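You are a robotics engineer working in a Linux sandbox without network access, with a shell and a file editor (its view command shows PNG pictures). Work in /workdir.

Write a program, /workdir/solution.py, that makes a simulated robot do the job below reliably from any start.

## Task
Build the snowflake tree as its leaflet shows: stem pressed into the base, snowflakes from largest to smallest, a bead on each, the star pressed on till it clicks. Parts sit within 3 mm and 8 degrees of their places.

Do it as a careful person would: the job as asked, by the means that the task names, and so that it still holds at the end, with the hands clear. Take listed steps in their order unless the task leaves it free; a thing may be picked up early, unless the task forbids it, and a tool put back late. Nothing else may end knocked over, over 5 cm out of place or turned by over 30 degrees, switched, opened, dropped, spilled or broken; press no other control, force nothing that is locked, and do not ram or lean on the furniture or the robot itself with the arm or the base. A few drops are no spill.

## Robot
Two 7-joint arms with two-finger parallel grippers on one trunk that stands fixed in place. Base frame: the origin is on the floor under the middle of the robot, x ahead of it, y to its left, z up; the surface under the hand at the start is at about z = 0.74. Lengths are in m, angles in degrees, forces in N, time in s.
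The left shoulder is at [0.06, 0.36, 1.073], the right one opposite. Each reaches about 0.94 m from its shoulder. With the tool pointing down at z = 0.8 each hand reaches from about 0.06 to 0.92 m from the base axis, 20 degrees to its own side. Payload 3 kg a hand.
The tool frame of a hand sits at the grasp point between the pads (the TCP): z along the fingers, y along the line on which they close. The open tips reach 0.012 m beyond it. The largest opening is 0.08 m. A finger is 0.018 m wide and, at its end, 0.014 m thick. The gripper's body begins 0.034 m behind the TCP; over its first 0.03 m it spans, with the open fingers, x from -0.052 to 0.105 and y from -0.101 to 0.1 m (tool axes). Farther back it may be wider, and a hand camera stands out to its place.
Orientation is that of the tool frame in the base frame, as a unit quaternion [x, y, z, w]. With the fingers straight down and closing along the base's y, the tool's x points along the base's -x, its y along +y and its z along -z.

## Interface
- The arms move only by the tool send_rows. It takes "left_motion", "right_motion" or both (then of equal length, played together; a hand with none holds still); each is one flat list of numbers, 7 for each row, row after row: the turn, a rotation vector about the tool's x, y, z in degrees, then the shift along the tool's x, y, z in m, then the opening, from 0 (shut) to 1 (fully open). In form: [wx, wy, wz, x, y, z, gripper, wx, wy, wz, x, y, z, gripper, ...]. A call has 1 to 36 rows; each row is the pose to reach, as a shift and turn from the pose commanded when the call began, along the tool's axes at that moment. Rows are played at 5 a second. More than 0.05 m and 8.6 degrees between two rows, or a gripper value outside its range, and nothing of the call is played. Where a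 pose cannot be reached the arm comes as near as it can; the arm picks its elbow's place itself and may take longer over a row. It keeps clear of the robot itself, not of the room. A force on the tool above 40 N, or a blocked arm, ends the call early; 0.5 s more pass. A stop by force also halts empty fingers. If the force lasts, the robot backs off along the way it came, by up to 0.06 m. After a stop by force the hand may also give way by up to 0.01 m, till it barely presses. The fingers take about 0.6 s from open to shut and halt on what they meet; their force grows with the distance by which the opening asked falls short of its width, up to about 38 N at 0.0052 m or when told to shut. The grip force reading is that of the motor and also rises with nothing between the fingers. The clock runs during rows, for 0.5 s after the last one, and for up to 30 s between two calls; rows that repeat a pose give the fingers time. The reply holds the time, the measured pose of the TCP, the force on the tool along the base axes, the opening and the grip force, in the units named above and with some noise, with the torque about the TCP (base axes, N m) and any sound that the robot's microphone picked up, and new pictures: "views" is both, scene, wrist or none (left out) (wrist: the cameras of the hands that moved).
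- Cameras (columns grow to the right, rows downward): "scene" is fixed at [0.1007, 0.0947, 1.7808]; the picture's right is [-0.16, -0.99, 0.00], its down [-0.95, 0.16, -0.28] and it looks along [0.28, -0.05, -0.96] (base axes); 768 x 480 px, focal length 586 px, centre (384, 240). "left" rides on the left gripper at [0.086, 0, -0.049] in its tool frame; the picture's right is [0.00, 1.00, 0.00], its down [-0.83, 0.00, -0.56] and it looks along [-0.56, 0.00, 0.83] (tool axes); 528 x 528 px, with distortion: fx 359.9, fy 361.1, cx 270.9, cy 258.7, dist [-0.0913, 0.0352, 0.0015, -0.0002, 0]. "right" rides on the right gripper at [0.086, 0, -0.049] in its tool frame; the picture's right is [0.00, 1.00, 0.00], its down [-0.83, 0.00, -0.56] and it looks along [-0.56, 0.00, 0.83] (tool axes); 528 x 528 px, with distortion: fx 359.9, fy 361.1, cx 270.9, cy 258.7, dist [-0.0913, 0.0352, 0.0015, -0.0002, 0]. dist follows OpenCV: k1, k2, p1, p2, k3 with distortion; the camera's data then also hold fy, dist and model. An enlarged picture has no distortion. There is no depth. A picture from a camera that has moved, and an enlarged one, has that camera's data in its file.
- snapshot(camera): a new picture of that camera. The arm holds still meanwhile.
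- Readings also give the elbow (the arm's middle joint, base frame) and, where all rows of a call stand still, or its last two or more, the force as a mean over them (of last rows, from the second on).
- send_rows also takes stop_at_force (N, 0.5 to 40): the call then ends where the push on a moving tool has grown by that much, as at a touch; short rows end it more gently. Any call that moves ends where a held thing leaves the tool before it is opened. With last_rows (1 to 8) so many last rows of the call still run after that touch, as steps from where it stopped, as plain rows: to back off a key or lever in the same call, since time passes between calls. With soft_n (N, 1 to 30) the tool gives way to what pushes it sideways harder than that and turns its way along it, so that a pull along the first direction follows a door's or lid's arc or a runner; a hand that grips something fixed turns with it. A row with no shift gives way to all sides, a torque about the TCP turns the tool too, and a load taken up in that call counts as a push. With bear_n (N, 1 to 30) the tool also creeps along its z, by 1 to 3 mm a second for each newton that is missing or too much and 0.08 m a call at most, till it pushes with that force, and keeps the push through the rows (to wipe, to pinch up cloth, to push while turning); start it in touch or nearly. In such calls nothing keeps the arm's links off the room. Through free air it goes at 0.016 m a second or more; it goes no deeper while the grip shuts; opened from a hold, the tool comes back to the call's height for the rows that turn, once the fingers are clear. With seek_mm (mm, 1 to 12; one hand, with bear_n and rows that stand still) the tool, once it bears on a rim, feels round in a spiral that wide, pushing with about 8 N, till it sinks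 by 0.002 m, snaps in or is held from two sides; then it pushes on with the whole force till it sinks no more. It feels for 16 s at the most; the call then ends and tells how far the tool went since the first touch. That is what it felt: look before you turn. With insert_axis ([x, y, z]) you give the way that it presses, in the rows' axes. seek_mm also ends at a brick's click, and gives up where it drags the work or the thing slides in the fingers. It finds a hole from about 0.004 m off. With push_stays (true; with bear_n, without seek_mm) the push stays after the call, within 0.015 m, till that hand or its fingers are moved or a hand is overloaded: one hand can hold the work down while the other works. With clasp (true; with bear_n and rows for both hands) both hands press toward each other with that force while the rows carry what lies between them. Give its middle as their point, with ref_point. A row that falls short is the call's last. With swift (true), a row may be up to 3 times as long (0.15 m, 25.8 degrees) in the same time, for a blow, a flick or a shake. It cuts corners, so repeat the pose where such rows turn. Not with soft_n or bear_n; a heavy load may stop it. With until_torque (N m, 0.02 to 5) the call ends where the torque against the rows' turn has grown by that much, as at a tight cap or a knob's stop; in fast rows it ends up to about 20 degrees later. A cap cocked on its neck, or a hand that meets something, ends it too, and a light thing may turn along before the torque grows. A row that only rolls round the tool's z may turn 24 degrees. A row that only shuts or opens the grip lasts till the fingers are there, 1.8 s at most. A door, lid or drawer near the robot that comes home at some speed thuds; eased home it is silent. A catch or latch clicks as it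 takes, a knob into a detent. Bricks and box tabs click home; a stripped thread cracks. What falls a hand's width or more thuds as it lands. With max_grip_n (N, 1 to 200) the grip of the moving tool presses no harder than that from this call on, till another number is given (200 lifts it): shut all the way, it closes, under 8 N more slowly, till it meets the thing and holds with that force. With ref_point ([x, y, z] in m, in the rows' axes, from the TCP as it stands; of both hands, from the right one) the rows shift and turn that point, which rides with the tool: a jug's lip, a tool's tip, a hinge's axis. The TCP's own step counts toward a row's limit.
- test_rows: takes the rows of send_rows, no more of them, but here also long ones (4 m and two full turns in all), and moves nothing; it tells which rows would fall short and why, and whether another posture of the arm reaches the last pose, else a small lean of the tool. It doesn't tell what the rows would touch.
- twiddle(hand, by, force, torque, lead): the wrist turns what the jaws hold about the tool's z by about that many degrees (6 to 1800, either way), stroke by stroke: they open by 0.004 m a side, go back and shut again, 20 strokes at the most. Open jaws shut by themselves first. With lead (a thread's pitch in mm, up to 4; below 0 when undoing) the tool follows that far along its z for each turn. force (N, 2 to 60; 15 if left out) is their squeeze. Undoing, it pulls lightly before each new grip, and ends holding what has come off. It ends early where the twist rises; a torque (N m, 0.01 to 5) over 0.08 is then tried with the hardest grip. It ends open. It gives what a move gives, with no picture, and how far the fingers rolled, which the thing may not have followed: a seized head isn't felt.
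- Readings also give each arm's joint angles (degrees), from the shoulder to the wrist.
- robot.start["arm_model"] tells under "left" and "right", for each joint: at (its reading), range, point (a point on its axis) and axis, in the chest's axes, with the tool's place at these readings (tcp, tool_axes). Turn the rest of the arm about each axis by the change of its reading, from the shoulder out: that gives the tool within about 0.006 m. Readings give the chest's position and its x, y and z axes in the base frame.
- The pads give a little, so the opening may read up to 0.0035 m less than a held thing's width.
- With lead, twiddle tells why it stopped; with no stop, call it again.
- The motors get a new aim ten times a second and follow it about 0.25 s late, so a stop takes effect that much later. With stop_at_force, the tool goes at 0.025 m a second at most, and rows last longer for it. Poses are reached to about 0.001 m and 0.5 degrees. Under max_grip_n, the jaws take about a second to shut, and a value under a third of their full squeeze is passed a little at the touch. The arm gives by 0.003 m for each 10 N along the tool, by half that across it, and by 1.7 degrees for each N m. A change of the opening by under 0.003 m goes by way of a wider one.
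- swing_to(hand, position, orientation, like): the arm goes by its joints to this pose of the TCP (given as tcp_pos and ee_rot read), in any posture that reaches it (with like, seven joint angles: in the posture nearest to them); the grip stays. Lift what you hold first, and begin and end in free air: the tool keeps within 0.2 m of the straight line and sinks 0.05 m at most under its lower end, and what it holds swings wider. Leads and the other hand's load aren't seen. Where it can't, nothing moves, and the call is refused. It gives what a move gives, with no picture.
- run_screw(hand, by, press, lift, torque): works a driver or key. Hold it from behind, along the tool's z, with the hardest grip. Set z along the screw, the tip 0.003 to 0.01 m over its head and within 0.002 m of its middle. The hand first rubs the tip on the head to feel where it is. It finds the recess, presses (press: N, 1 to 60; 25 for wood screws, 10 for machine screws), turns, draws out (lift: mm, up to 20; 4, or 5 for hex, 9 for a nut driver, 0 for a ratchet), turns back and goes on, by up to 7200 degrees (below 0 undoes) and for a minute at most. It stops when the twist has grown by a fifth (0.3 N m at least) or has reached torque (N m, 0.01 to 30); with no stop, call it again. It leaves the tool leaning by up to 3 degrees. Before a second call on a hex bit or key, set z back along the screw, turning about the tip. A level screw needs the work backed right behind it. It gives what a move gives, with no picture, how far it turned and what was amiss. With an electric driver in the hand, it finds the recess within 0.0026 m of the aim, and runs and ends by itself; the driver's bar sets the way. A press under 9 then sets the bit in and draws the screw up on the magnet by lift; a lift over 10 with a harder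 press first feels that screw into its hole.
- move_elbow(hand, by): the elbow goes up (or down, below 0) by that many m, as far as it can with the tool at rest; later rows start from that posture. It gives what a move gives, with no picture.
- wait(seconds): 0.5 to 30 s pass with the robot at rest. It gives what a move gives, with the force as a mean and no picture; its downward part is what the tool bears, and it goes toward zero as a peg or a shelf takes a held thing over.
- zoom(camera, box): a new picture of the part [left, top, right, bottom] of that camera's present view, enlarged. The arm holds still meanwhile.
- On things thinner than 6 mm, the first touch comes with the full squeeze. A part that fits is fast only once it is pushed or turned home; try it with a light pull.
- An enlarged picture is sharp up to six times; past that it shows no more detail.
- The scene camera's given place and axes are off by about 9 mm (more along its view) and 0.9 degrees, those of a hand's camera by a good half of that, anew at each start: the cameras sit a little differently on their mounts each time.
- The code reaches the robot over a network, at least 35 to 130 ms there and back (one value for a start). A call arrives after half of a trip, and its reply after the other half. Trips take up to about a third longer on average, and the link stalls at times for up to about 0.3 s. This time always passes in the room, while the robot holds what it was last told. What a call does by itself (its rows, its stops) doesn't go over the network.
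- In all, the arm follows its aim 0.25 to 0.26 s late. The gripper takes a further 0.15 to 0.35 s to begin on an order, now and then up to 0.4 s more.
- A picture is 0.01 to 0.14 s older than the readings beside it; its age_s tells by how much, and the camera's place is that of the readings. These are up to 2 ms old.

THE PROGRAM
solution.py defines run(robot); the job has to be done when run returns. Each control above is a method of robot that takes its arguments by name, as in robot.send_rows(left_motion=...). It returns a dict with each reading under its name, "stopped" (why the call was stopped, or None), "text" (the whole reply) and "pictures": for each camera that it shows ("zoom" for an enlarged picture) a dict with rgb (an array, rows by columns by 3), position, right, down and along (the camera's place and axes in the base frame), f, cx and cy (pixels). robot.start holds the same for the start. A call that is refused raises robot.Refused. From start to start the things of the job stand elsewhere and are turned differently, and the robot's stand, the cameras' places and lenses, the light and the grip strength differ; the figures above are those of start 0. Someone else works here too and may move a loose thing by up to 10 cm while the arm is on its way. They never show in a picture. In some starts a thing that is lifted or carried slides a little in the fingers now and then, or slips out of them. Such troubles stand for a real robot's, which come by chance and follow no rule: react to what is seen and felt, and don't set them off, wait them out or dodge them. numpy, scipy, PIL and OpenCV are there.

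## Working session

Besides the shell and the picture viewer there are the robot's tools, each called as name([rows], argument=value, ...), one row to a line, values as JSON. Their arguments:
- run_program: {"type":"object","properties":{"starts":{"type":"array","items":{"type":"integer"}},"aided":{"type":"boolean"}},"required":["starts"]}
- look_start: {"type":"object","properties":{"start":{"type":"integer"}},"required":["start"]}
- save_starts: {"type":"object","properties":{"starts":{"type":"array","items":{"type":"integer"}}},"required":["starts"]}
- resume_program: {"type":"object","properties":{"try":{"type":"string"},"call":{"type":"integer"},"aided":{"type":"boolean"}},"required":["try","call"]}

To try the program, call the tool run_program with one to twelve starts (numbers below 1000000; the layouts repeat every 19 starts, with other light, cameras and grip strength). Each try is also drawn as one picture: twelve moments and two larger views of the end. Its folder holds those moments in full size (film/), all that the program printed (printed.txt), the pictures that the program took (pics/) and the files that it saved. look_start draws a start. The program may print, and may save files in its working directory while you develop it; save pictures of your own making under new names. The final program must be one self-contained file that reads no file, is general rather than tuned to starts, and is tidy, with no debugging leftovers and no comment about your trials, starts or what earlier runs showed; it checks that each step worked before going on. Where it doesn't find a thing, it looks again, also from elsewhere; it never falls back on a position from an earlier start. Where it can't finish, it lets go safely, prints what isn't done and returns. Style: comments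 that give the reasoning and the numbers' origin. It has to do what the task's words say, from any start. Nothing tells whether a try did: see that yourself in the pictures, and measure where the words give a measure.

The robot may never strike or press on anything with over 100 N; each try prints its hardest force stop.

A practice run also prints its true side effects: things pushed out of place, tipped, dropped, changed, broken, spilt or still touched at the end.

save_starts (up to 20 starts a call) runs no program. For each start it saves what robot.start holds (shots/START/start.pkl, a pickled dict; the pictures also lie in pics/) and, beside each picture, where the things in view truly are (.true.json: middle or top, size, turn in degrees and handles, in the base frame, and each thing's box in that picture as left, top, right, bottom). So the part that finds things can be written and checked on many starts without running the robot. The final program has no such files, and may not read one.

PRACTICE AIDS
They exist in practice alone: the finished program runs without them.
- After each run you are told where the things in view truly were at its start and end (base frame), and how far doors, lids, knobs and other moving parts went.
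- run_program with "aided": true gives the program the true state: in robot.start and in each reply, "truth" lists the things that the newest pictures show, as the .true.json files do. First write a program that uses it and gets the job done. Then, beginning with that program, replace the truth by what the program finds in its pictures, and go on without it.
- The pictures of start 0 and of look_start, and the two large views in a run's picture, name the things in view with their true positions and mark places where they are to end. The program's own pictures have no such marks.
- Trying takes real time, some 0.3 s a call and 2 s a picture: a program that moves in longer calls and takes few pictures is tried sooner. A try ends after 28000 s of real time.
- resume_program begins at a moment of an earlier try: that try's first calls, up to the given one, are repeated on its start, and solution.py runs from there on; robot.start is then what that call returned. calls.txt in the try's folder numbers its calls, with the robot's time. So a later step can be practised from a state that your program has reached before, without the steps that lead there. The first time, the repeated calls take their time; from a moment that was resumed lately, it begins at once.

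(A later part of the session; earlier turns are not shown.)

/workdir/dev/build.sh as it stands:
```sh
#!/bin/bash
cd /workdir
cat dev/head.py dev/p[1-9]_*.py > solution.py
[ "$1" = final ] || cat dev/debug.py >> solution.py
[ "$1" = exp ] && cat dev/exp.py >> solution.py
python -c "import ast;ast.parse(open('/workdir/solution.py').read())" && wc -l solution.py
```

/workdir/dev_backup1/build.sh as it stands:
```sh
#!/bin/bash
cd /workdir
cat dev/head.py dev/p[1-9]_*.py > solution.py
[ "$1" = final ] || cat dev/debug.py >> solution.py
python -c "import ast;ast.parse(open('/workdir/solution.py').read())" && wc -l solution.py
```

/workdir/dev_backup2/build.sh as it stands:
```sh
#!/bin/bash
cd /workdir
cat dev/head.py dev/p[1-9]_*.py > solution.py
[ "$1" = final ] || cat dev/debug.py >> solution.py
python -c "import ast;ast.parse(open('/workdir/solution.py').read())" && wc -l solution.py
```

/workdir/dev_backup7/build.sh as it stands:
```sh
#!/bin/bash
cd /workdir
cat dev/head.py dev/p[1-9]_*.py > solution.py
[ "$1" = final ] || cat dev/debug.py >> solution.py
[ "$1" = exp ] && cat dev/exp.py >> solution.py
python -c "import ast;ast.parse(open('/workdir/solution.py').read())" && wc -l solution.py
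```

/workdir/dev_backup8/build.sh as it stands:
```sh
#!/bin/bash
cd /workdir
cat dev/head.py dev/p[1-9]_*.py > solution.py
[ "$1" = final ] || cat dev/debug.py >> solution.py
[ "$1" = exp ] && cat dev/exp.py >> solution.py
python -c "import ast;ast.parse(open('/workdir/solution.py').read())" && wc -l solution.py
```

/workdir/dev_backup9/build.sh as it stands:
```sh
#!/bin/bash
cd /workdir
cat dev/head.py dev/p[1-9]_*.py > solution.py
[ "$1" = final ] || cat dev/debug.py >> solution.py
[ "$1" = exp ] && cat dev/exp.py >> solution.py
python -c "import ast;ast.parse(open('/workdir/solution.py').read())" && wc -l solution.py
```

run_program(starts=[354,360,343,345,348,351])

```text
start 354: the program ran to its end; ended at 860 s after 518 calls; force stops 0; side effects: none; picture: runs/038_start354/film.png
truly, at the start (base frame, m): huge green snowflake middle [0.635, 0.35, 0.766], turned -90.0 degrees; red wooden bead middle [0.752, 0.347, 0.747], turned -31.0 degrees; large white snowflake middle [0.64, -0.205, 0.766], turned -67.0 degrees; red wooden bead middle [0.63, 0.449, 0.747], turned -157.0 degrees; large green snowflake middle [0.49, 0.34, 0.766], turned -44.0 degrees; red wooden bead middle [0.713, 0.185, 0.759], turned 8.0 degrees; medium white snowflake middle [0.5, -0.2, 0.766], turned -21.0 degrees; red wooden bead middle [0.497, -0.081, 0.759], turned -101.0 degrees; medium green snowflake middle [0.65, 0.215, 0.766], turned 2.0 degrees; red wooden bead middle [0.357, -0.051, 0.747], turned -157.0 degrees; small white snowflake middle [0.655, -0.075, 0.766], turned 25.0 degrees; red wooden bead middle [0.405, 0.197, 0.759], turned -135.0 degrees; small green snowflake middle [0.54, 0.22, 0.766], turned 48.0 degrees; red wooden bead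 middle [0.372, 0.139, 0.747], turned 6.0 degrees; tree stem middle [0.55, -0.08, 0.845], turned -90.0 degrees; gold star topper middle [0.435, -0.125, 0.783], turned -90.0 degrees
truly, at the end (base frame, m): huge green snowflake middle [0.59, 0.07, 0.8], turned -87.0 degrees; red wooden bead middle [0.59, 0.069, 0.904], turned -32.0 degrees; large white snowflake middle [0.59, 0.07, 0.819], turned -60.0 degrees; red wooden bead middle [0.591, 0.069, 0.923], turned -152.0 degrees; large green snowflake middle [0.591, 0.069, 0.838], turned -30.0 degrees; red wooden bead middle [0.59, 0.07, 0.809], turned -23.0 degrees; medium white snowflake middle [0.59, 0.069, 0.856], turned 0.0 degrees; red wooden bead middle [0.59, 0.07, 0.828], turned -104.0 degrees; medium green snowflake middle [0.591, 0.069, 0.875], turned 30.0 degrees; red wooden bead middle [0.59, 0.069, 0.885], turned -150.0 degrees; small white snowflake middle [0.591, 0.07, 0.894], turned -2.0 degrees; red wooden bead middle [0.59, 0.069, 0.847], turned -135.0 degrees; small green snowflake middle [0.591, 0.07, 0.913], turned 31.0 degrees; red wooden bead middle [0.59, 0.07, 0.866], turned 3.0 degrees; tree stem middle [0.59, 0.07, 0.852], turned -85.0 degrees; gold star topper middle [0.591, 0.069, 0.963], turned -88.0 degrees
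truly, parts that move: red mailer right wall top turns from 90 (shut) to 0 (open) degrees: 0 at the start, 0 to 0 on the way, 0 at the end; red mailer right front ear turns from 90 (shut) to 0 (open) degrees: -0 at the start, -0 to -0 on the way, -0 at the end
The tree is built.

start 360: the program ran to its end; ended at 960 s after 530 calls; force stops 0; side effects: none; picture: runs/038_start360/film.png
truly, at the start (base frame, m): huge green snowflake middle [0.535, 0.35, 0.766], turned -90.0 degrees; red wooden bead middle [0.427, 0.457, 0.747], turned 8.0 degrees; large white snowflake middle [0.54, -0.205, 0.766], turned -67.0 degrees; red wooden bead middle [0.264, 0.141, 0.747], turned 128.0 degrees; large green snowflake middle [0.39, 0.34, 0.766], turned -44.0 degrees; red wooden bead middle [0.302, 0.228, 0.759], turned -112.0 degrees; medium white snowflake middle [0.4, -0.2, 0.766], turned -21.0 degrees; red wooden bead middle [0.271, -0.005, 0.747], turned 58.0 degrees; medium green snowflake middle [0.55, 0.215, 0.766], turned 2.0 degrees; red wooden bead middle [0.395, -0.096, 0.759], turned -23.0 degrees; small white snowflake middle [0.555, -0.075, 0.766], turned 25.0 degrees; red wooden bead middle [0.273, 0.044, 0.747], turned 56.0 degrees; small green snowflake middle [0.44, 0.22, 0.766], turned 48.0 degrees; red wooden bead middle [0.394, 0.048, 0.759], turned -99.0 degrees; tree stem middle [0.45, -0.08, 0.845], turned -90.0 degrees; gold star topper middle [0.335, -0.125, 0.783], turned -90.0 degrees
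truly, at the end (base frame, m): huge green snowflake middle [0.49, 0.07, 0.8], turned -90.0 degrees; red wooden bead middle [0.49, 0.07, 0.923], turned -40.0 degrees; large white snowflake middle [0.49, 0.07, 0.819], turned -60.0 degrees; red wooden bead middle [0.49, 0.069, 0.885], turned 129.0 degrees; large green snowflake middle [0.491, 0.07, 0.838], turned -30.0 degrees; red wooden bead middle [0.49, 0.069, 0.904], turned -108.0 degrees; medium white snowflake middle [0.49, 0.071, 0.856], turned 0.0 degrees; red wooden bead middle [0.49, 0.07, 0.866], turned 54.0 degrees; medium green snowflake middle [0.49, 0.07, 0.875], turned -90.0 degrees; red wooden bead middle [0.49, 0.07, 0.828], turned -27.0 degrees; small white snowflake middle [0.491, 0.069, 0.894], turned 0.0 degrees; red wooden bead middle [0.491, 0.07, 0.847], turned 53.0 degrees; small green snowflake middle [0.491, 0.07, 0.913], turned 30.0 degrees; red wooden bead middle [0.491, 0.07, 0.809], turned -96.0 degrees; tree stem middle [0.491, 0.07, 0.852], turned -89.0 degrees; gold star topper middle [0.49, 0.07, 0.963], turned -91.0 degrees
bead: it is not where it was seen
The tree is built.

start 343: the program ran to its end; ended at 829 s after 518 calls; force stops 0; side effects: none; picture: runs/038_start343/film.png
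truly, at the start (base frame, m): huge green snowflake middle [0.735, 0.15, 0.766], turned -90.0 degrees; red wooden bead middle [0.608, -0.054, 0.759], turned 2.0 degrees; large white snowflake middle [0.74, -0.405, 0.766], turned -67.0 degrees; red wooden bead middle [0.851, -0.133, 0.747], turned 5.0 degrees; large green snowflake middle [0.59, 0.14, 0.766], turned -44.0 degrees; red wooden bead middle [0.461, -0.153, 0.747], turned 46.0 degrees; medium white snowflake middle [0.6, -0.4, 0.766], turned -21.0 degrees; red wooden bead middle [0.581, -0.204, 0.759], turned -37.0 degrees; medium green snowflake middle [0.75, 0.015, 0.766], turned 2.0 degrees; red wooden bead middle [0.521, 0.048, 0.759], turned -21.0 degrees; small white snowflake middle [0.755, -0.275, 0.766], turned 25.0 degrees; red wooden bead middle [0.639, -0.529, 0.747], turned 108.0 degrees; small green snowflake middle [0.64, 0.02, 0.766], turned 48.0 degrees; red wooden bead middle [0.502, -0.25, 0.759], turned -80.0 degrees; tree stem middle [0.65, -0.28, 0.845], turned -90.0 degrees; gold star topper middle [0.535, -0.325, 0.783], turned -90.0 degrees
truly, at the end (base frame, m): huge green snowflake middle [0.691, -0.13, 0.8], turned -90.0 degrees; red wooden bead middle [0.69, -0.131, 0.809], turned -5.0 degrees; large white snowflake middle [0.69, -0.131, 0.819], turned -60.0 degrees; red wooden bead middle [0.69, -0.13, 0.847], turned 8.0 degrees; large green snowflake middle [0.69, -0.13, 0.838], turned -32.0 degrees; red wooden bead middle [0.69, -0.13, 0.885], turned 43.0 degrees; medium white snowflake middle [0.69, -0.13, 0.856], turned 0.0 degrees; red wooden bead middle [0.69, -0.13, 0.828], turned -36.0 degrees; medium green snowflake middle [0.69, -0.13, 0.875], turned 30.0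 degrees; red wooden bead middle [0.69, -0.13, 0.903], turned -18.0 degrees; small white snowflake middle [0.69, -0.13, 0.894], turned 60.0 degrees; red wooden bead middle [0.69, -0.13, 0.922], turned 107.0 degrees; small green snowflake middle [0.69, -0.131, 0.913], turned 30.0 degrees; red wooden bead middle [0.69, -0.13, 0.866], turned -84.0 degrees; tree stem middle [0.69, -0.13, 0.852], turned -96.0 degrees; gold star topper middle [0.69, -0.13, 0.963], turned -90.0 degrees
truly, parts that move: red mailer right front ear turns from 90 (shut) to 0 (open) degrees: -0 at the start, -0 to -0 on the way, -0 at the end; red mailer right inner wall turns from 90 (shut) to 0 (open) degrees: 0 at the start, 0 to 0 on the way, 0 at the end
The tree is built.

start 345: the program ran to its end; ended at 850 s after 485 calls; force stops 0; side effects: none; picture: runs/038_start345/film.png
truly, at the start (base frame, m): huge green snowflake middle [0.785, 0.3, 0.766], turned -90.0 degrees; red wooden bead middle [0.576, 0.139, 0.759], turned 175.0 degrees; large white snowflake middle [0.79, -0.255, 0.766], turned -67.0 degrees; red wooden bead middle [0.582, -0.066, 0.759], turned 32.0 degrees; large green snowflake middle [0.64, 0.29, 0.766], turned -44.0 degrees; red wooden bead middle [0.611, 0.033, 0.759], turned 34.0 degrees; medium white snowflake middle [0.65, -0.25, 0.766], turned -21.0 degrees; red wooden bead middle [0.633, -0.116, 0.759], turned 102.0 degrees; medium green snowflake middle [0.8, 0.165, 0.766], turned 2.0 degrees; red wooden bead middle [0.515, -0.024, 0.747], turned 33.0 degrees; small white snowflake middle [0.805, -0.125, 0.766], turned 25.0 degrees; red wooden bead middle [0.524, 0.139, 0.747], turned -105.0 degrees; small green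 snowflake middle [0.69, 0.17, 0.766], turned 48.0 degrees; red wooden bead middle [0.543, -0.105, 0.759], turned -107.0 degrees; tree stem middle [0.7, -0.13, 0.845], turned -90.0 degrees; gold star topper middle [0.585, -0.175, 0.783], turned -90.0 degrees
truly, at the end (base frame, m): huge green snowflake middle [0.741, 0.02, 0.8], turned -150.0 degrees; red wooden bead middle [0.74, 0.02, 0.866], turned 180.0 degrees; large white snowflake middle [0.74, 0.02, 0.819], turned -58.0 degrees; red wooden bead middle [0.74, 0.02, 0.847], turned 31.0 degrees; large green snowflake middle [0.74, 0.02, 0.838], turned -90.0 degrees; red wooden bead middle [0.74, 0.02, 0.809], turned 20.0 degrees; medium white snowflake middle [0.74, 0.02, 0.856], turned 0.0 degrees; red wooden bead middle [0.741, 0.02, 0.828], turned 76.0 degrees; medium green snowflake middle [0.74, 0.019, 0.875], turned 30.0 degrees; red wooden bead middle [0.74, 0.02, 0.885], turned 34.0 degrees; small white snowflake middle [0.74, 0.019, 0.894], turned 60.0 degrees; red wooden bead middle [0.741, 0.019, 0.922], turned -106.0 degrees; small green snowflake middle [0.741, 0.02, 0.913], turned -90.0 degrees; red wooden bead middle [0.74, 0.02, 0.903], turned -104.0 degrees; tree stem middle [0.74, 0.02, 0.852], turned -84.0 degrees; gold star topper middle [0.74, 0.019, 0.963], turned -89.0 degrees
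The tree is built.

start 348: the program ran to its end; ended at 872 s after 530 calls; force stops 0; side effects: none; picture: runs/038_start348/film.png
truly, at the start (base frame, m): huge green snowflake middle [0.735, 0.25, 0.766], turned -90.0 degrees; red wooden bead middle [0.839, 0.156, 0.75], turned -13.0 degrees; large white snowflake middle [0.74, -0.305, 0.766], turned -67.0 degrees; red wooden bead middle [0.499, 0.019, 0.759], turned -7.0 degrees; large green snowflake middle [0.59, 0.24, 0.766], turned -44.0 degrees; red wooden bead middle [0.829, 0.222, 0.747], turned 164.0 degrees; medium white snowflake middle [0.6, -0.3, 0.766], turned -21.0 degrees; red wooden bead middle [0.465, -0.135, 0.747], turned 69.0 degrees; medium green snowflake middle [0.75, 0.115, 0.766], turned 2.0 degrees; red wooden bead middle [0.648, -0.144, 0.759], turned 93.0 degrees; small white snowflake middle [0.755, -0.175, 0.766], turned 25.0 degrees; red wooden bead middle [0.611, 0.054, 0.759], turned 7.0 degrees; small green snowflake middle [0.64, 0.12, 0.766], turned 48.0 degrees; red wooden bead middle [0.679, 0.056, 0.759], turned 167.0 degrees; tree stem middle [0.65, -0.18, 0.845], turned -90.0 degrees; gold star topper middle [0.535, -0.225, 0.783], turned -90.0 degrees
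truly, at the end (base frame, m): huge green snowflake middle [0.69, -0.029, 0.8], turned -91.0 degrees; red wooden bead middle [0.69, -0.03, 0.885], turned 1.0 degrees; large white snowflake middle [0.69, -0.029, 0.819], turned -60.0 degrees; red wooden bead middle [0.69, -0.03, 0.866], turned -4.0 degrees; large green snowflake middle [0.69, -0.029, 0.838], turned -29.0 degrees; red wooden bead middle [0.69, -0.03, 0.922], turned 166.0 degrees; medium white snowflake middle [0.69, -0.03, 0.856], turned 0.0 degrees; red wooden bead middle [0.69, -0.03, 0.903], turned 64.0 degrees; medium green snowflake middle [0.689, -0.029, 0.875], turned -30.0 degrees; red wooden bead middle [0.689, -0.03, 0.847], turned 97.0 degrees; small white snowflake middle [0.69, -0.03, 0.894], turned 0.0 degrees; red wooden bead middle [0.69, -0.029, 0.809], turned 44.0 degrees; small green snowflake middle [0.69, -0.03, 0.913], turned 30.0 degrees; red wooden bead middle [0.691, -0.03, 0.828], turned 170.0 degrees; tree stem middle [0.69, -0.03, 0.851], turned -85.0 degrees; gold star topper middle [0.69, -0.03, 0.963], turned -90.0 degrees
The tree is built.

start 351: the program ran to its end; ended at 1070 s after 626 calls; force stops 0; side effects: none; picture: runs/038_start351/film.png
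truly, at the start (base frame, m): huge green snowflake middle [0.735, 0.2, 0.766], turned -90.0 degrees; red wooden bead middle [0.81, -0.001, 0.759], turned -40.0 degrees; large white snowflake middle [0.74, -0.355, 0.766], turned -67.0 degrees; red wooden bead middle [0.826, -0.139, 0.751], turned 108.0 degrees; large green snowflake middle [0.59, 0.19, 0.766], turned -44.0 degrees; red wooden bead middle [0.627, -0.269, 0.759], turned -148.0 degrees; medium white snowflake middle [0.6, -0.35, 0.766], turned -21.0 degrees; red wooden bead middle [0.451, -0.305, 0.747], turned -120.0 degrees; medium green snowflake middle [0.75, 0.065, 0.766], turned 2.0 degrees; red wooden bead middle [0.468, -0.254, 0.747], turned 161.0 degrees; small white snowflake middle [0.755, -0.225, 0.766], turned 25.0 degrees; red wooden bead middle [0.588, -0.033, 0.759], turned 131.0 degrees; small green snowflake middle [0.64, 0.07, 0.766], turned 48.0 degrees; red wooden bead middle [0.762, -0.157, 0.759], turned 79.0 degrees; tree stem middle [0.65, -0.23, 0.845], turned -90.0 degrees; gold star topper middle [0.535, -0.275, 0.783], turned -90.0 degrees
truly, at the end (base frame, m): huge green snowflake middle [0.69, -0.08, 0.8], turned -90.0 degrees; red wooden bead middle [0.69, -0.079, 0.828], turned -37.0 degrees; large white snowflake middle [0.69, -0.08, 0.819], turned -60.0 degrees; red wooden bead middle [0.691, -0.079, 0.847], turned -152.0 degrees; large green snowflake middle [0.69, -0.08, 0.838], turned -30.0 degrees; red wooden bead middle [0.691, -0.08, 0.885], turned -156.0 degrees; medium white snowflake middle [0.69, -0.08, 0.856], turned 0.0 degrees; red wooden bead middle [0.691, -0.08, 0.922], turned -116.0 degrees; medium green snowflake middle [0.69, -0.08, 0.875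], turned -30.0 degrees; red wooden bead middle [0.691, -0.079, 0.903], turned 157.0 degrees; small white snowflake middle [0.69, -0.08, 0.894], turned 1.0 degrees; red wooden bead middle [0.69, -0.079, 0.809], turned 131.0 degrees; small green snowflake middle [0.691, -0.08, 0.913], turned 30.0 degrees; red wooden bead middle [0.69, -0.08, 0.866], turned 76.0 degrees; tree stem middle [0.69, -0.08, 0.852], turned -80.0 degrees; gold star topper middle [0.691, -0.08, 0.963], turned -89.0 degrees
bead: the right hand did not get to where it was sent (it fell behind)
bead: it is not seen in its seat
The tree is built.
```

```bash
cd /workdir; cat > dev/verify.py <<'E'
E
grep -n "MISHAP\|out of reach\|fell\|swing" runs/038_start351/log.txt | cut -c1-330; echo; grep -n "MISHAP" runs/038_start360/log.txt; grep -c "leant\|thud" runs/038_start*/log.txt; grep "leant\|thud" runs/038_start*/log.txt | cut -c1-260
```

```text
142:[219 408s]     send_rows right {} [0.7564, -0.153, 0.8271] [-0.3, -0.5, 0.8] 0.0194 None right hand out of reach, approached as far as the arm can: row 6 (row 6: the arm is stretched; short by 0.006 m and 6.0 degrees)
144:[219 408s] MISHAP in bring the right hand did not get to where it was sent (it fell behind)
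145:[219 408s] MISHAP in thread the right hand did not get to where it was sent (it fell behind)

336:[440 803s] MISHAP in pick it is not where it was seen
runs/038_start343/log.txt:0
runs/038_start345/log.txt:0
runs/038_start348/log.txt:0
runs/038_start351/log.txt:0
runs/038_start354/log.txt:0
runs/038_start360/log.txt:0
```

```bash
cd /workdir && sed -n '112,215p' runs/038_start351/log.txt | cut -c1-250
```

```text
[177 322s]   fit026 inspect_tree stem q 0.90 d [0.4 0.2 1.1] 0.4 deg tilt 0.4 
[177 322s]   tree True [ 0.6899 -0.0788] sway [-0.5  0.9]
[179 328s]   travel right [ 0.446 -0.431  1.106] head -125 tilt 38 J [ 22 -46 -43 153   8  50 -73] model roll -54 bend 63
[180 328s]   choose flake 1 left [0.698 0.202 0.771] head 0 tilt 0 cost 8.8 fall 0.066 cpu 0.2
[180 328s] pick ['flake 1']
[182 330s]     move_elbow
[185 338s]   travel left [0.698 0.202 0.811] head 0 tilt 0 J [  10   39    4  102   -4   39 -164] model roll 121 bend 39
[186 338s]   fit027 inspect flake q 0.92 d [-0.3 -0.5  0.2] 0.3 deg tilt 0.3 
[189 344s]   fit028 is_still_there flake q 0.98 d [-0.  -0.   0.3] 0.2 deg tilt 0.2 
[191 349s] thread ['flake 1']
[193 354s]   travel left [ 0.652 -0.078  0.969] head -0 tilt 0 J [  31   40    8   75   -5   65 -141] model roll 99 bend 65
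[194 354s]   fit029 inspect_load flake q 0.96 d [0.5 0.3 0.4] 0.6 deg tilt 0.3 
[194 354s]   fit030 inspect_tree stem q 0.73 d [ 1.1 -0.1 -0.1] 0.3 deg tilt 0.0 
[194 354s]   tree True [ 0.6899 -0.0788] sway [1.2 0. ]
[197 356s]   fit031 inspect_load flake q 0.97 d [-0.1 -0.1 -0.2] 0.2 deg tilt 0.3 
[197 356s]   bring [ 0.653 -0.079  0.805] head 0 tilt 1 fall 0.066 cpu 0.4
[199 358s]   fit032 inspect_load flake q 0.97 d [-0.   0.4  0.5] 0.1 deg tilt 0.4 
[203 367s]   fit033 check_seat flake q 0.81 d [-0.1  0.2  1. ] 1.4 deg tilt 1.0 
[203 367s]   check_seat True True cpu 0.0
[203 367s]   fit034 inspect_tree stem q 0.85 d [0.1 0.1 0.6] 1.0 deg tilt 0.7 
[203 367s]   tree True [ 0.6899 -0.0788] sway [-1.   1.8]
[205 383s]   travel left [0.432 0.424 1.112] head 117 tilt 42 J [  -6  -35  -19  151   35   64 -101] model roll 63 bend 71
[206 383s]   choose bead right [ 0.763 -0.158  0.769] head 120 tilt 40 cost 18.3 fall 0.031 cpu 9.7
[206 383s] pick ['bead 1']
[208 386s]     move_elbow
[211 395s]   travel right [ 0.763 -0.158  0.809] head 120 tilt 40 J [-7 68 27 57 12 74 62] model roll 99 bend 79
[212 395s]   fit035 inspect bead q 1.00 d [ 0.2 -0.4  1.2] 1.3 deg tilt 1.3 
[212 395s]   fit036 inspect bead q 1.00 d [ 0.1 -0.2  0.2] 1.0 deg tilt 0.9 
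[216 402s]   fit037 is_still_there bead q 0.94 d [-0.   0.2  0.3] 1.1 deg tilt 1.1 
[218 406s] thread ['bead 1']
[219 408s]     send_rows right {} [0.7564, -0.153, 0.8271] [-0.3, -0.5, 0.8] 0.0194 None right hand out of reach, approached as far as the arm can: row 6 (row 6: the arm is stretched; short by 0.006 m and 6.0 degrees)
[219 408s]   travel right [ 0.687 -0.077  0.979] head -13 tilt 40 J [ 0 80 26 30  7 96 55] model roll 95 bend 97
[219 408s] MISHAP in bring the right hand did not get to where it was sent (it fell behind)
[219 408s] MISHAP in thread the right hand did not get to where it was sent (it fell behind)
[219 408s] put_down ['bead 1']
[221 413s]   travel right [ 0.591 -0.224  0.809] head 120 tilt 40 J [-28  40  34 114  18  52  50] model roll 82 bend 61
[222 417s]     send_rows right {'stop_at_force': 3} [0.5898, -0.223, 0.7817] [-0.1, 0.6, 0.4] 0.0194 stopped in row 16 (right hand): the force on the tool changed by as much as was asked; the commanded pose now lies on the row's line, as far along as
[224 419s]     send_rows right {'stop_at_force': 3} [0.59, -0.2238, 0.7817] [0.3, -0.5, 0.6] 0.0194 stopped in row 2 (right hand): the force on the tool changed by as much as was asked; the commanded pose now lies on the row's line, as far along as t
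[227 424s] look_round ['bead 1']
[229 425s]     move_elbow
[230 428s]   travel right [ 0.56  -0.187  0.963] head 130 tilt 10 J [  6   7  10 126  10  52  60] model roll 105 bend 52
[234 433s]   travel right [ 0.546 -0.239  0.963] head -160 tilt 10 J [  3   5  11 127  -2  57  -4] model roll 40 bend 57
[237 436s]   travel right [ 0.591 -0.251  0.966] head -90 tilt 15 J [  2   9  14 123 -21  54 -61] model roll -19 bend 53
[241 441s]   travel right [ 0.553 -0.2    0.964] head -30 tilt 34 J [  5   0  16 141 -60  30 -78] model roll -37 bend 30
[242 441s]   fit038 miss_knocked star q 0.87 d [-0.  -0.  -0.2] 0.6 deg tilt 0.4 
[242 441s]   fit039 miss_knocked bead q 0.96 d [-0.   0.   0.4] 0.9 deg tilt 0.9 
[242 441s]   fit040 miss_knocked bead q 0.76 d [ 0.1 -0.  -0.3] 1.0 deg tilt 52.0 
[242 441s]   found bead [ 0.5894 -0.2199  0.759 ] tilt 0 
[242 441s] sweep ['bead 1']
[243 441s]   choose bead right [ 0.588 -0.03   0.769] head -75 tilt 40 cost 11.0 fall 0.029 cpu 18.9
[243 441s] pick ['bead 1']
[246 470s]   travel right [ 0.588 -0.03   0.809] head -75 tilt 40 J [ 27  46  17  92 -50  74 -35] model roll 3 bend 68
[247 470s]   fit041 inspect bead q 1.00 d [-0.3 -0.3  1.3] 1.3 deg tilt 1.2 
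[247 470s]   fit042 inspect bead q 1.00 d [-0.   0.2  0.2] 0.9 deg tilt 0.8 
[251 476s]   fit043 is_still_there bead q 0.98 d [-0.1 -0.2  0.2] 1.1 deg tilt 1.1 
[253 480s] thread ['bead 1']
[255 485s]   travel right [ 0.689 -0.075  0.98 ] head -76 tilt 40 J [ 24  41  15  76 -46  86 -54] model roll -13 bend 82
[256 485s]   fit044 inspect_load bead q 0.93 d [ 0.1 -0.4  1.3] 1.7 deg tilt 1.6 
[256 485s]   fit045 inspect_tree stem q 0.71 d [ 0.3 -0.5  0. ] 0.2 deg tilt 0.9 
[256 485s]   tree True [ 0.6899 -0.0788] sway [-1.2  1.8]
[259 487s]   fit046 inspect_load bead q 0.88 d [-0.4  0.2 -0.1] 0.9 deg tilt 0.9 
[259 487s]   bring [ 0.688 -0.075  0.818] head -77 tilt 41 fall 0.030 cpu 0.4
[261 490s]   fit047 inspect_load bead q 0.86 d [0.3 0.  0.4] 0.7 deg tilt 0.5 
[266 501s]   fit048 check_seat bead q 0.81 d [0.5 0.8 1.2] 1.4 deg tilt 0.8 
[266 501s]   check_seat True True cpu 0.0
[266 501s]   fit049 inspect_tree stem q 0.88 d [ 0.2 -0.1  0.1] 0.4 deg tilt 1.0 
[266 501s]   tree True [ 0.6899 -0.0788] sway [-0.5  2.7]
[267 501s]   choose flake 2 right [ 0.772 -0.34   0.771] head -157 tilt 0 cost 5.9 fall 0.047 cpu 0.1
[267 501s] pick ['flake 2']
[271 509s]   travel right [ 0.772 -0.34   0.811] head -157 tilt 0 J [ -8  49  12  86 -12  47 -15] model roll 23 bend 46
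[272 509s]   fit050 inspect flake q 0.99 d [ 0.  -0.   0.1] 0.2 deg tilt 0.2 
[278 518s]   fit051 is_still_there flake q 1.00 d [-0.1 -0.1  0. ] 0.2 deg tilt 0.2 
[280 522s] thread ['flake 2']
[282 528s]   travel right [ 0.72  -0.058  0.97 ] head -150 tilt 0 J [ 12  39  17  78 -12  65   1] model roll 40 bend 64
[283 528s]   fit052 inspect_load flake q 0.66 d [-0.4 -0.4 -0. ] 0.8 deg tilt 0.6 
[283 528s]   fit053 inspect_tree stem q 0.62 d [-0.3  0.1 -0.1] 0.2 deg tilt 0.8 
[283 528s]   tree True [ 0.6899 -0.0788] sway [-0.4  2.4]
[285 529s]   fit054 inspect_load flake q 0.68 d [-0.2  0.3 -0.1] 0.3 deg tilt 0.6 
[285 529s]   bring [ 0.721 -0.059  0.825] head -151 tilt 0 fall 0.046 cpu 1.0
[287 532s]   fit055 inspect_load flake q 0.72 d [0.1 0.1 0. ] 0.2 deg tilt 0.5 
[291 540s]   fit056 check_seat flake q 0.72 d [-1.2 -1.1  0.6] 1.0 deg tilt 0.4 
[291 540s]   check_seat True True cpu 0.2
[291 540s]   fit057 inspect_tree stem q 0.76 d [-0.6 -0.2  0.1] 1.2 deg tilt 0.7 
[291 540s]   tree True [ 0.6899 -0.0788] sway [-2.4 -0.9]
[292 540s]   choose bead right [0.578 0.021 0.766] head -179 tilt 0 cost 4.4 fall 0.077 cpu 5.0
[292 540s] pick ['bead 2']
[295 555s]   travel right [0.578 0.021 0.806] head -179 tilt 0 J [ 24  39  13 105 -14  37  44] model roll 80 bend 36
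[296 555s]   fit058 inspect bead q 0.96 d [-1.1 -0.6  1. ] 4.4 deg tilt 0.6 
[296 555s]   fit059 inspect bead q 0.96 d [ 0.6 -0.   0.3] 0.9 deg tilt 0.5 
[300 562s]   fit060 is_still_there bead q 0.89 d [0.1 0.  0. ] 0.8 deg tilt 0.4 
[302 566s] thread ['bead 2']
[304 570s]   travel right [ 0.687 -0.08   0.976] head -175 tilt 0 J [13 30 14 91 -8 60 24] model roll 64 bend 60
[305 570s]   fit061 inspect_load bead q 0.99 d [0.1 0.8 0.5] 1.1 deg tilt 0.5 
[305 570s]   fit062 inspect_tree stem q 1.00 d [ 0.  -0.  -0.1] 0.1 deg tilt 0.8 
[305 570s]   tree True [ 0.6899 -0.0788] sway [-2.2 -1.1]
[309 574s]   fit063 inspect_load bead q 0.98 d [ 0.2 -0.1  0.2] 0.8 deg tilt 0.2 
[309 574s]   bring [ 0.687 -0.081  0.835] head -175 tilt 1 fall 0.078 cpu 0.4
[311 576s]   fit064 inspect_load bead q 0.98 d [-0.1  0.1 -0.2] 0.7 deg tilt 0.2 
[315 583s]   fit065 check_seat bead q 0.71 d [0.8 1.1 0.1] 2.5 deg tilt 0.6 
[315 583s]   check_seat True True cpu 0.0
[315 583s]   fit066 inspect_tree stem q 0.85 d [-0.4 -0.2  0.1] 0.8 deg tilt 0.3 
[315 583s]   tree True [ 0.6899 -0.0788] sway [-1.   0.4]
[316 588s]   travel right [ 0.446 -0.431  1.106] head -125 tilt 38 J [  1 -37 -23 152  29  54 -90] model roll -55 bend 63
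[317 588s]   choose flake 3 left [0.558 0.199 0.771] head -14 tilt 0 cost 6.4 fall 0.028 cpu 0.2
```

```bash
cd /workdir && n=$(grep -n "check_seat False\|check_seat True False" runs/038_start351/log.txt | head -1 | cut -d: -f1); sed -n "$((n-22)),$((n+30))p" runs/038_start351/log.txt | cut -c1-230; ls runs/038_start351 | grep -v "^f[0-9]" | head -40
```

```text
[337 620s]   fit072 inspect_load flake q 0.97 d [-0.2  0.1  0.6] 0.3 deg tilt 0.3 
[341 628s]   fit073 check_seat flake q 0.61 d [-0.4 -1.2  0.7] 1.1 deg tilt 0.9 
[341 628s]   check_seat True True cpu 0.1
[341 628s]   fit074 inspect_tree stem q 0.73 d [-0.2 -0.5  0.2] 0.5 deg tilt 0.2 
[341 628s]   tree True [ 0.6899 -0.0788] sway [-0.8 -0.8]
[343 637s]   travel left [0.432 0.424 1.112] head 117 tilt 42 J [  -8  -35  -17  151   36   64 -101] model roll 63 bend 71
[344 637s]   choose bead right [ 0.575 -0.177  0.768] head -103 tilt 8 cost 6.6 fall 0.034 cpu 1.9
[344 637s] pick ['bead 3']
[346 640s]     move_elbow
[348 645s]   travel right [ 0.575 -0.177  0.808] head -103 tilt 8 J [ 16  27   5 124 -16  35 -44] model roll -3 bend 34
[349 645s]   fit075 inspect bead q 0.69 d [-0.3 -0.5  0.6] 1.4 deg tilt 53.8 
[349 645s]   fit076 inspect bead q 0.69 d [-0.1 -0.   0.1] 0.1 deg tilt 53.9 
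[353 653s]   fit077 is_still_there bead q 0.93 d [ 0.2  0.1 -0.1] 0.2 deg tilt 54.0 
[355 657s] thread ['bead 3']
[357 662s]   travel right [ 0.688 -0.085  0.974] head -96 tilt 46 J [-20  32  42 108  39  36 -99] model roll -63 bend 48
[358 662s]   fit078 inspect_load bead q 0.92 d [-0.5  0.1 -0.2] 0.5 deg tilt 0.7 
[358 662s]   fit079 inspect_tree stem q 0.97 d [-0.1  0.1 -0.1] 0.3 deg tilt 0.4 
[358 662s]   tree True [ 0.6899 -0.0788] sway [-1.3 -0.1]
[362 665s]   fit080 inspect_load bead q 0.92 d [ 0.1 -0.3 -0. ] 0.1 deg tilt 0.2 
[362 665s]   bring [ 0.688 -0.084  0.852] head -96 tilt 46 fall 0.030 cpu 0.4
[364 667s]   fit081 inspect_load bead q 0.81 d [-0.   0.2 -0.3] 1.7 deg tilt 1.4 
[368 676s]   fit082 check_seat bead q 0.00 d [0. 0. 0.] 0.0 deg tilt 0.4 
[368 676s]   check_seat False False cpu 0.0
[370 678s] look_round ['bead 3']
[372 679s]     move_elbow
[375 688s]   travel right [ 0.66  -0.048  0.963] head 130 tilt 10 J [31 30 -6 92 14 62 68] model roll 115 bend 61
[379 693s]   travel right [ 0.647 -0.1    0.963] head -160 tilt 10 J [23 28  1 94  0 68  3] model roll 48 bend 68
[383 698s]   travel right [ 0.691 -0.112  0.966] head -90 tilt 15 J [ 19  32   7  87 -19  68 -56] model roll -13 bend 67
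[387 703s]   travel right [ 0.654 -0.061  0.964] head -30 tilt 34 J [ 23  22   9 110 -52  43 -82] model roll -41 bend 41
[388 703s]   fit083 check_seat bead q 0.65 d [ 1.9  1.1 -0.2] 3.5 deg tilt 2.1 
[388 703s]   check_seat True True cpu 0.1
[389 703s]   choose flake 4 right [ 0.63  -0.345  0.771] head -171 tilt 0 cost 2.7 fall 0.009 cpu 0.1
[389 703s] pick ['flake 4']
[393 714s]   travel right [ 0.63  -0.345  0.811] head -171 tilt 0 J [  7  28  -6 122   5  30 -11] model roll 38 bend 30
[394 714s]   fit084 inspect flake q 0.99 d [0.2 0.1 0. ] 0.3 deg tilt 0.2 
[397 719s]   fit085 is_still_there flake q 0.99 d [-0.  -0.2  0.1] 0.2 deg tilt 0.2 
[399 724s] thread ['flake 4']
[401 729s]   travel right [ 0.715 -0.065  0.97 ] head -150 tilt 0 J [22 36  3 82 -2 63 -4] model roll 40 bend 63
[402 729s]   fit086 inspect_load flake q 0.60 d [0.2 0.4 0.7] 0.8 deg tilt 0.8 
[402 729s]   fit087 inspect_tree stem q 0.50 d [0.3 0.2 0.2] 0.5 deg tilt 0.4 
[402 729s]   tree True [ 0.6899 -0.0788] sway [0.  1.3]
[406 732s]   fit088 inspect_load flake q 0.65 d [ 0.3 -0.3 -0.5] 0.9 deg tilt 1.0 
[406 732s]   bring [ 0.715 -0.063  0.863] head -150 tilt 0 fall 0.009 cpu 0.9
[408 735s]   fit089 inspect_load flake q 0.66 d [-0.2  0.1 -0.4] 0.5 deg tilt 0.3 
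[412 744s]   fit090 check_seat flake q 0.66 d [-1.1 -0.5 -0.2] 0.7 deg tilt 0.4 
[412 744s]   check_seat True True cpu 0.2
[412 744s]   fit091 inspect_tree stem q 0.77 d [-0.5  0.1 -0.1] 0.6 deg tilt 0.4 
[412 744s]   tree True [ 0.6899 -0.0788] sway [-1.6 -0.1]
[413 744s]   choose bead right [ 0.589 -0.22   0.766] head -165 tilt 0 cost 1.7 fall 0.039 cpu 0.8
[413 744s] pick ['bead 4']
[416 753s]   travel right [ 0.589 -0.22   0.806] head -165 tilt 0 J [ 17  26  -2 127   2  27  -2] model roll 45 bend 27
[417 753s]   fit092 inspect bead q 0.97 d [-0.9 -0.5  1.1] 2.0 deg tilt 0.7 
[417 753s]   fit093 inspect bead q 0.96 d [0.7 0.2 0.3] 1.6 deg tilt 0.7 
calls.txt
d014.pkl
d070.pkl
d082.pkl
d086.pkl
d087.pkl
d162.pkl
d164.pkl
film
film.png
heights.png
log.txt
pics
printed.txt
solution.py
```

```bash
cd /workdir && rm dev/verify.py; cat dev/exp.py
```

```text
# ======================= FAULT EXPERIMENTS (not in the final file)
CHANCE = {'stem': .4, 'star': .5, 'flake': .25, 'bead': .2}
_F = {'rng': None, 'cut': None, 'open_from': None, 'done': set()}
_rows = Arm.rows
def _r(self, poses):
    r = _rows(self, poses)
    if _F['open_from'] is not None:
        m = r[self.side + '_motion']
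        for i in range(_F['open_from'], len(poses)): m[7*i+6] = min((self.gap + .014)/.08, 1)
    return r
Arm.rows = _r
_send = Arm.send
def _s(self, poses, **k):
    if _F['cut'] is None or not self.load: return _send(self, poses, **k)
    n = int(_F['cut']*len(poses)); _F['cut'] = None
    poses = (poses + [poses[-1]]*5)[:n+4]; head, tail = poses[:-8], poses[-8:]
    if head: _send(self, head)
    load, self.load = self.load, None
    _F['open_from'] = max(len(tail)-5, 0); _send(self, tail); _F['open_from'] = None
    _say('FAULT drop at', self.hand[:3,3])
    self.opening = self.gap; _send(self, [self.hand]*3); self.opening = 0; self.load = load
    return _send(self, [self.hand]*8)
Arm.send = _s
_bring = Builder.bring
def _br(self, arm, target_of, entry, at_tree=True):
    if _F['rng'] is None: _F['rng'] = np.random.default_rng(int(arm.robot.start['pictures']['left']['rgb'].sum()))
    name = self.steps_left[0][0]
    if at_tree and name not in _F['done']:
        _F['done'].add(name)
        if _F['rng'].random() < CHANCE[arm.load.shape.kind]: _F['cut'] = _F['rng'].random()
    return _bring(self, arm, target_of, entry, at_tree)
Builder.bring = _br
_true_up = Builder.true_up
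def _tu(self):
    global askew
    if 'knock' not in _F['done']:
        _F['done'].add('knock'); self.inspect_finished(); real = askew
        for k in _F['rng'].choice(7, 2, replace=False):
            angle = _F['rng'].choice([-1, 1])*_F['rng'].uniform(8, 28); askew = lambda shape, seat: angle
            _say('FAULT turn flake', k+1, -angle)
            try: self.turn_flake(*self.world.built[2+2*k])
            finally: askew = real
            self.inspect_finished()
    return _true_up(self)
Builder.true_up = _tu
```

```bash
cd /workdir && dev/build.sh exp
```

```text
2353 solution.py
```

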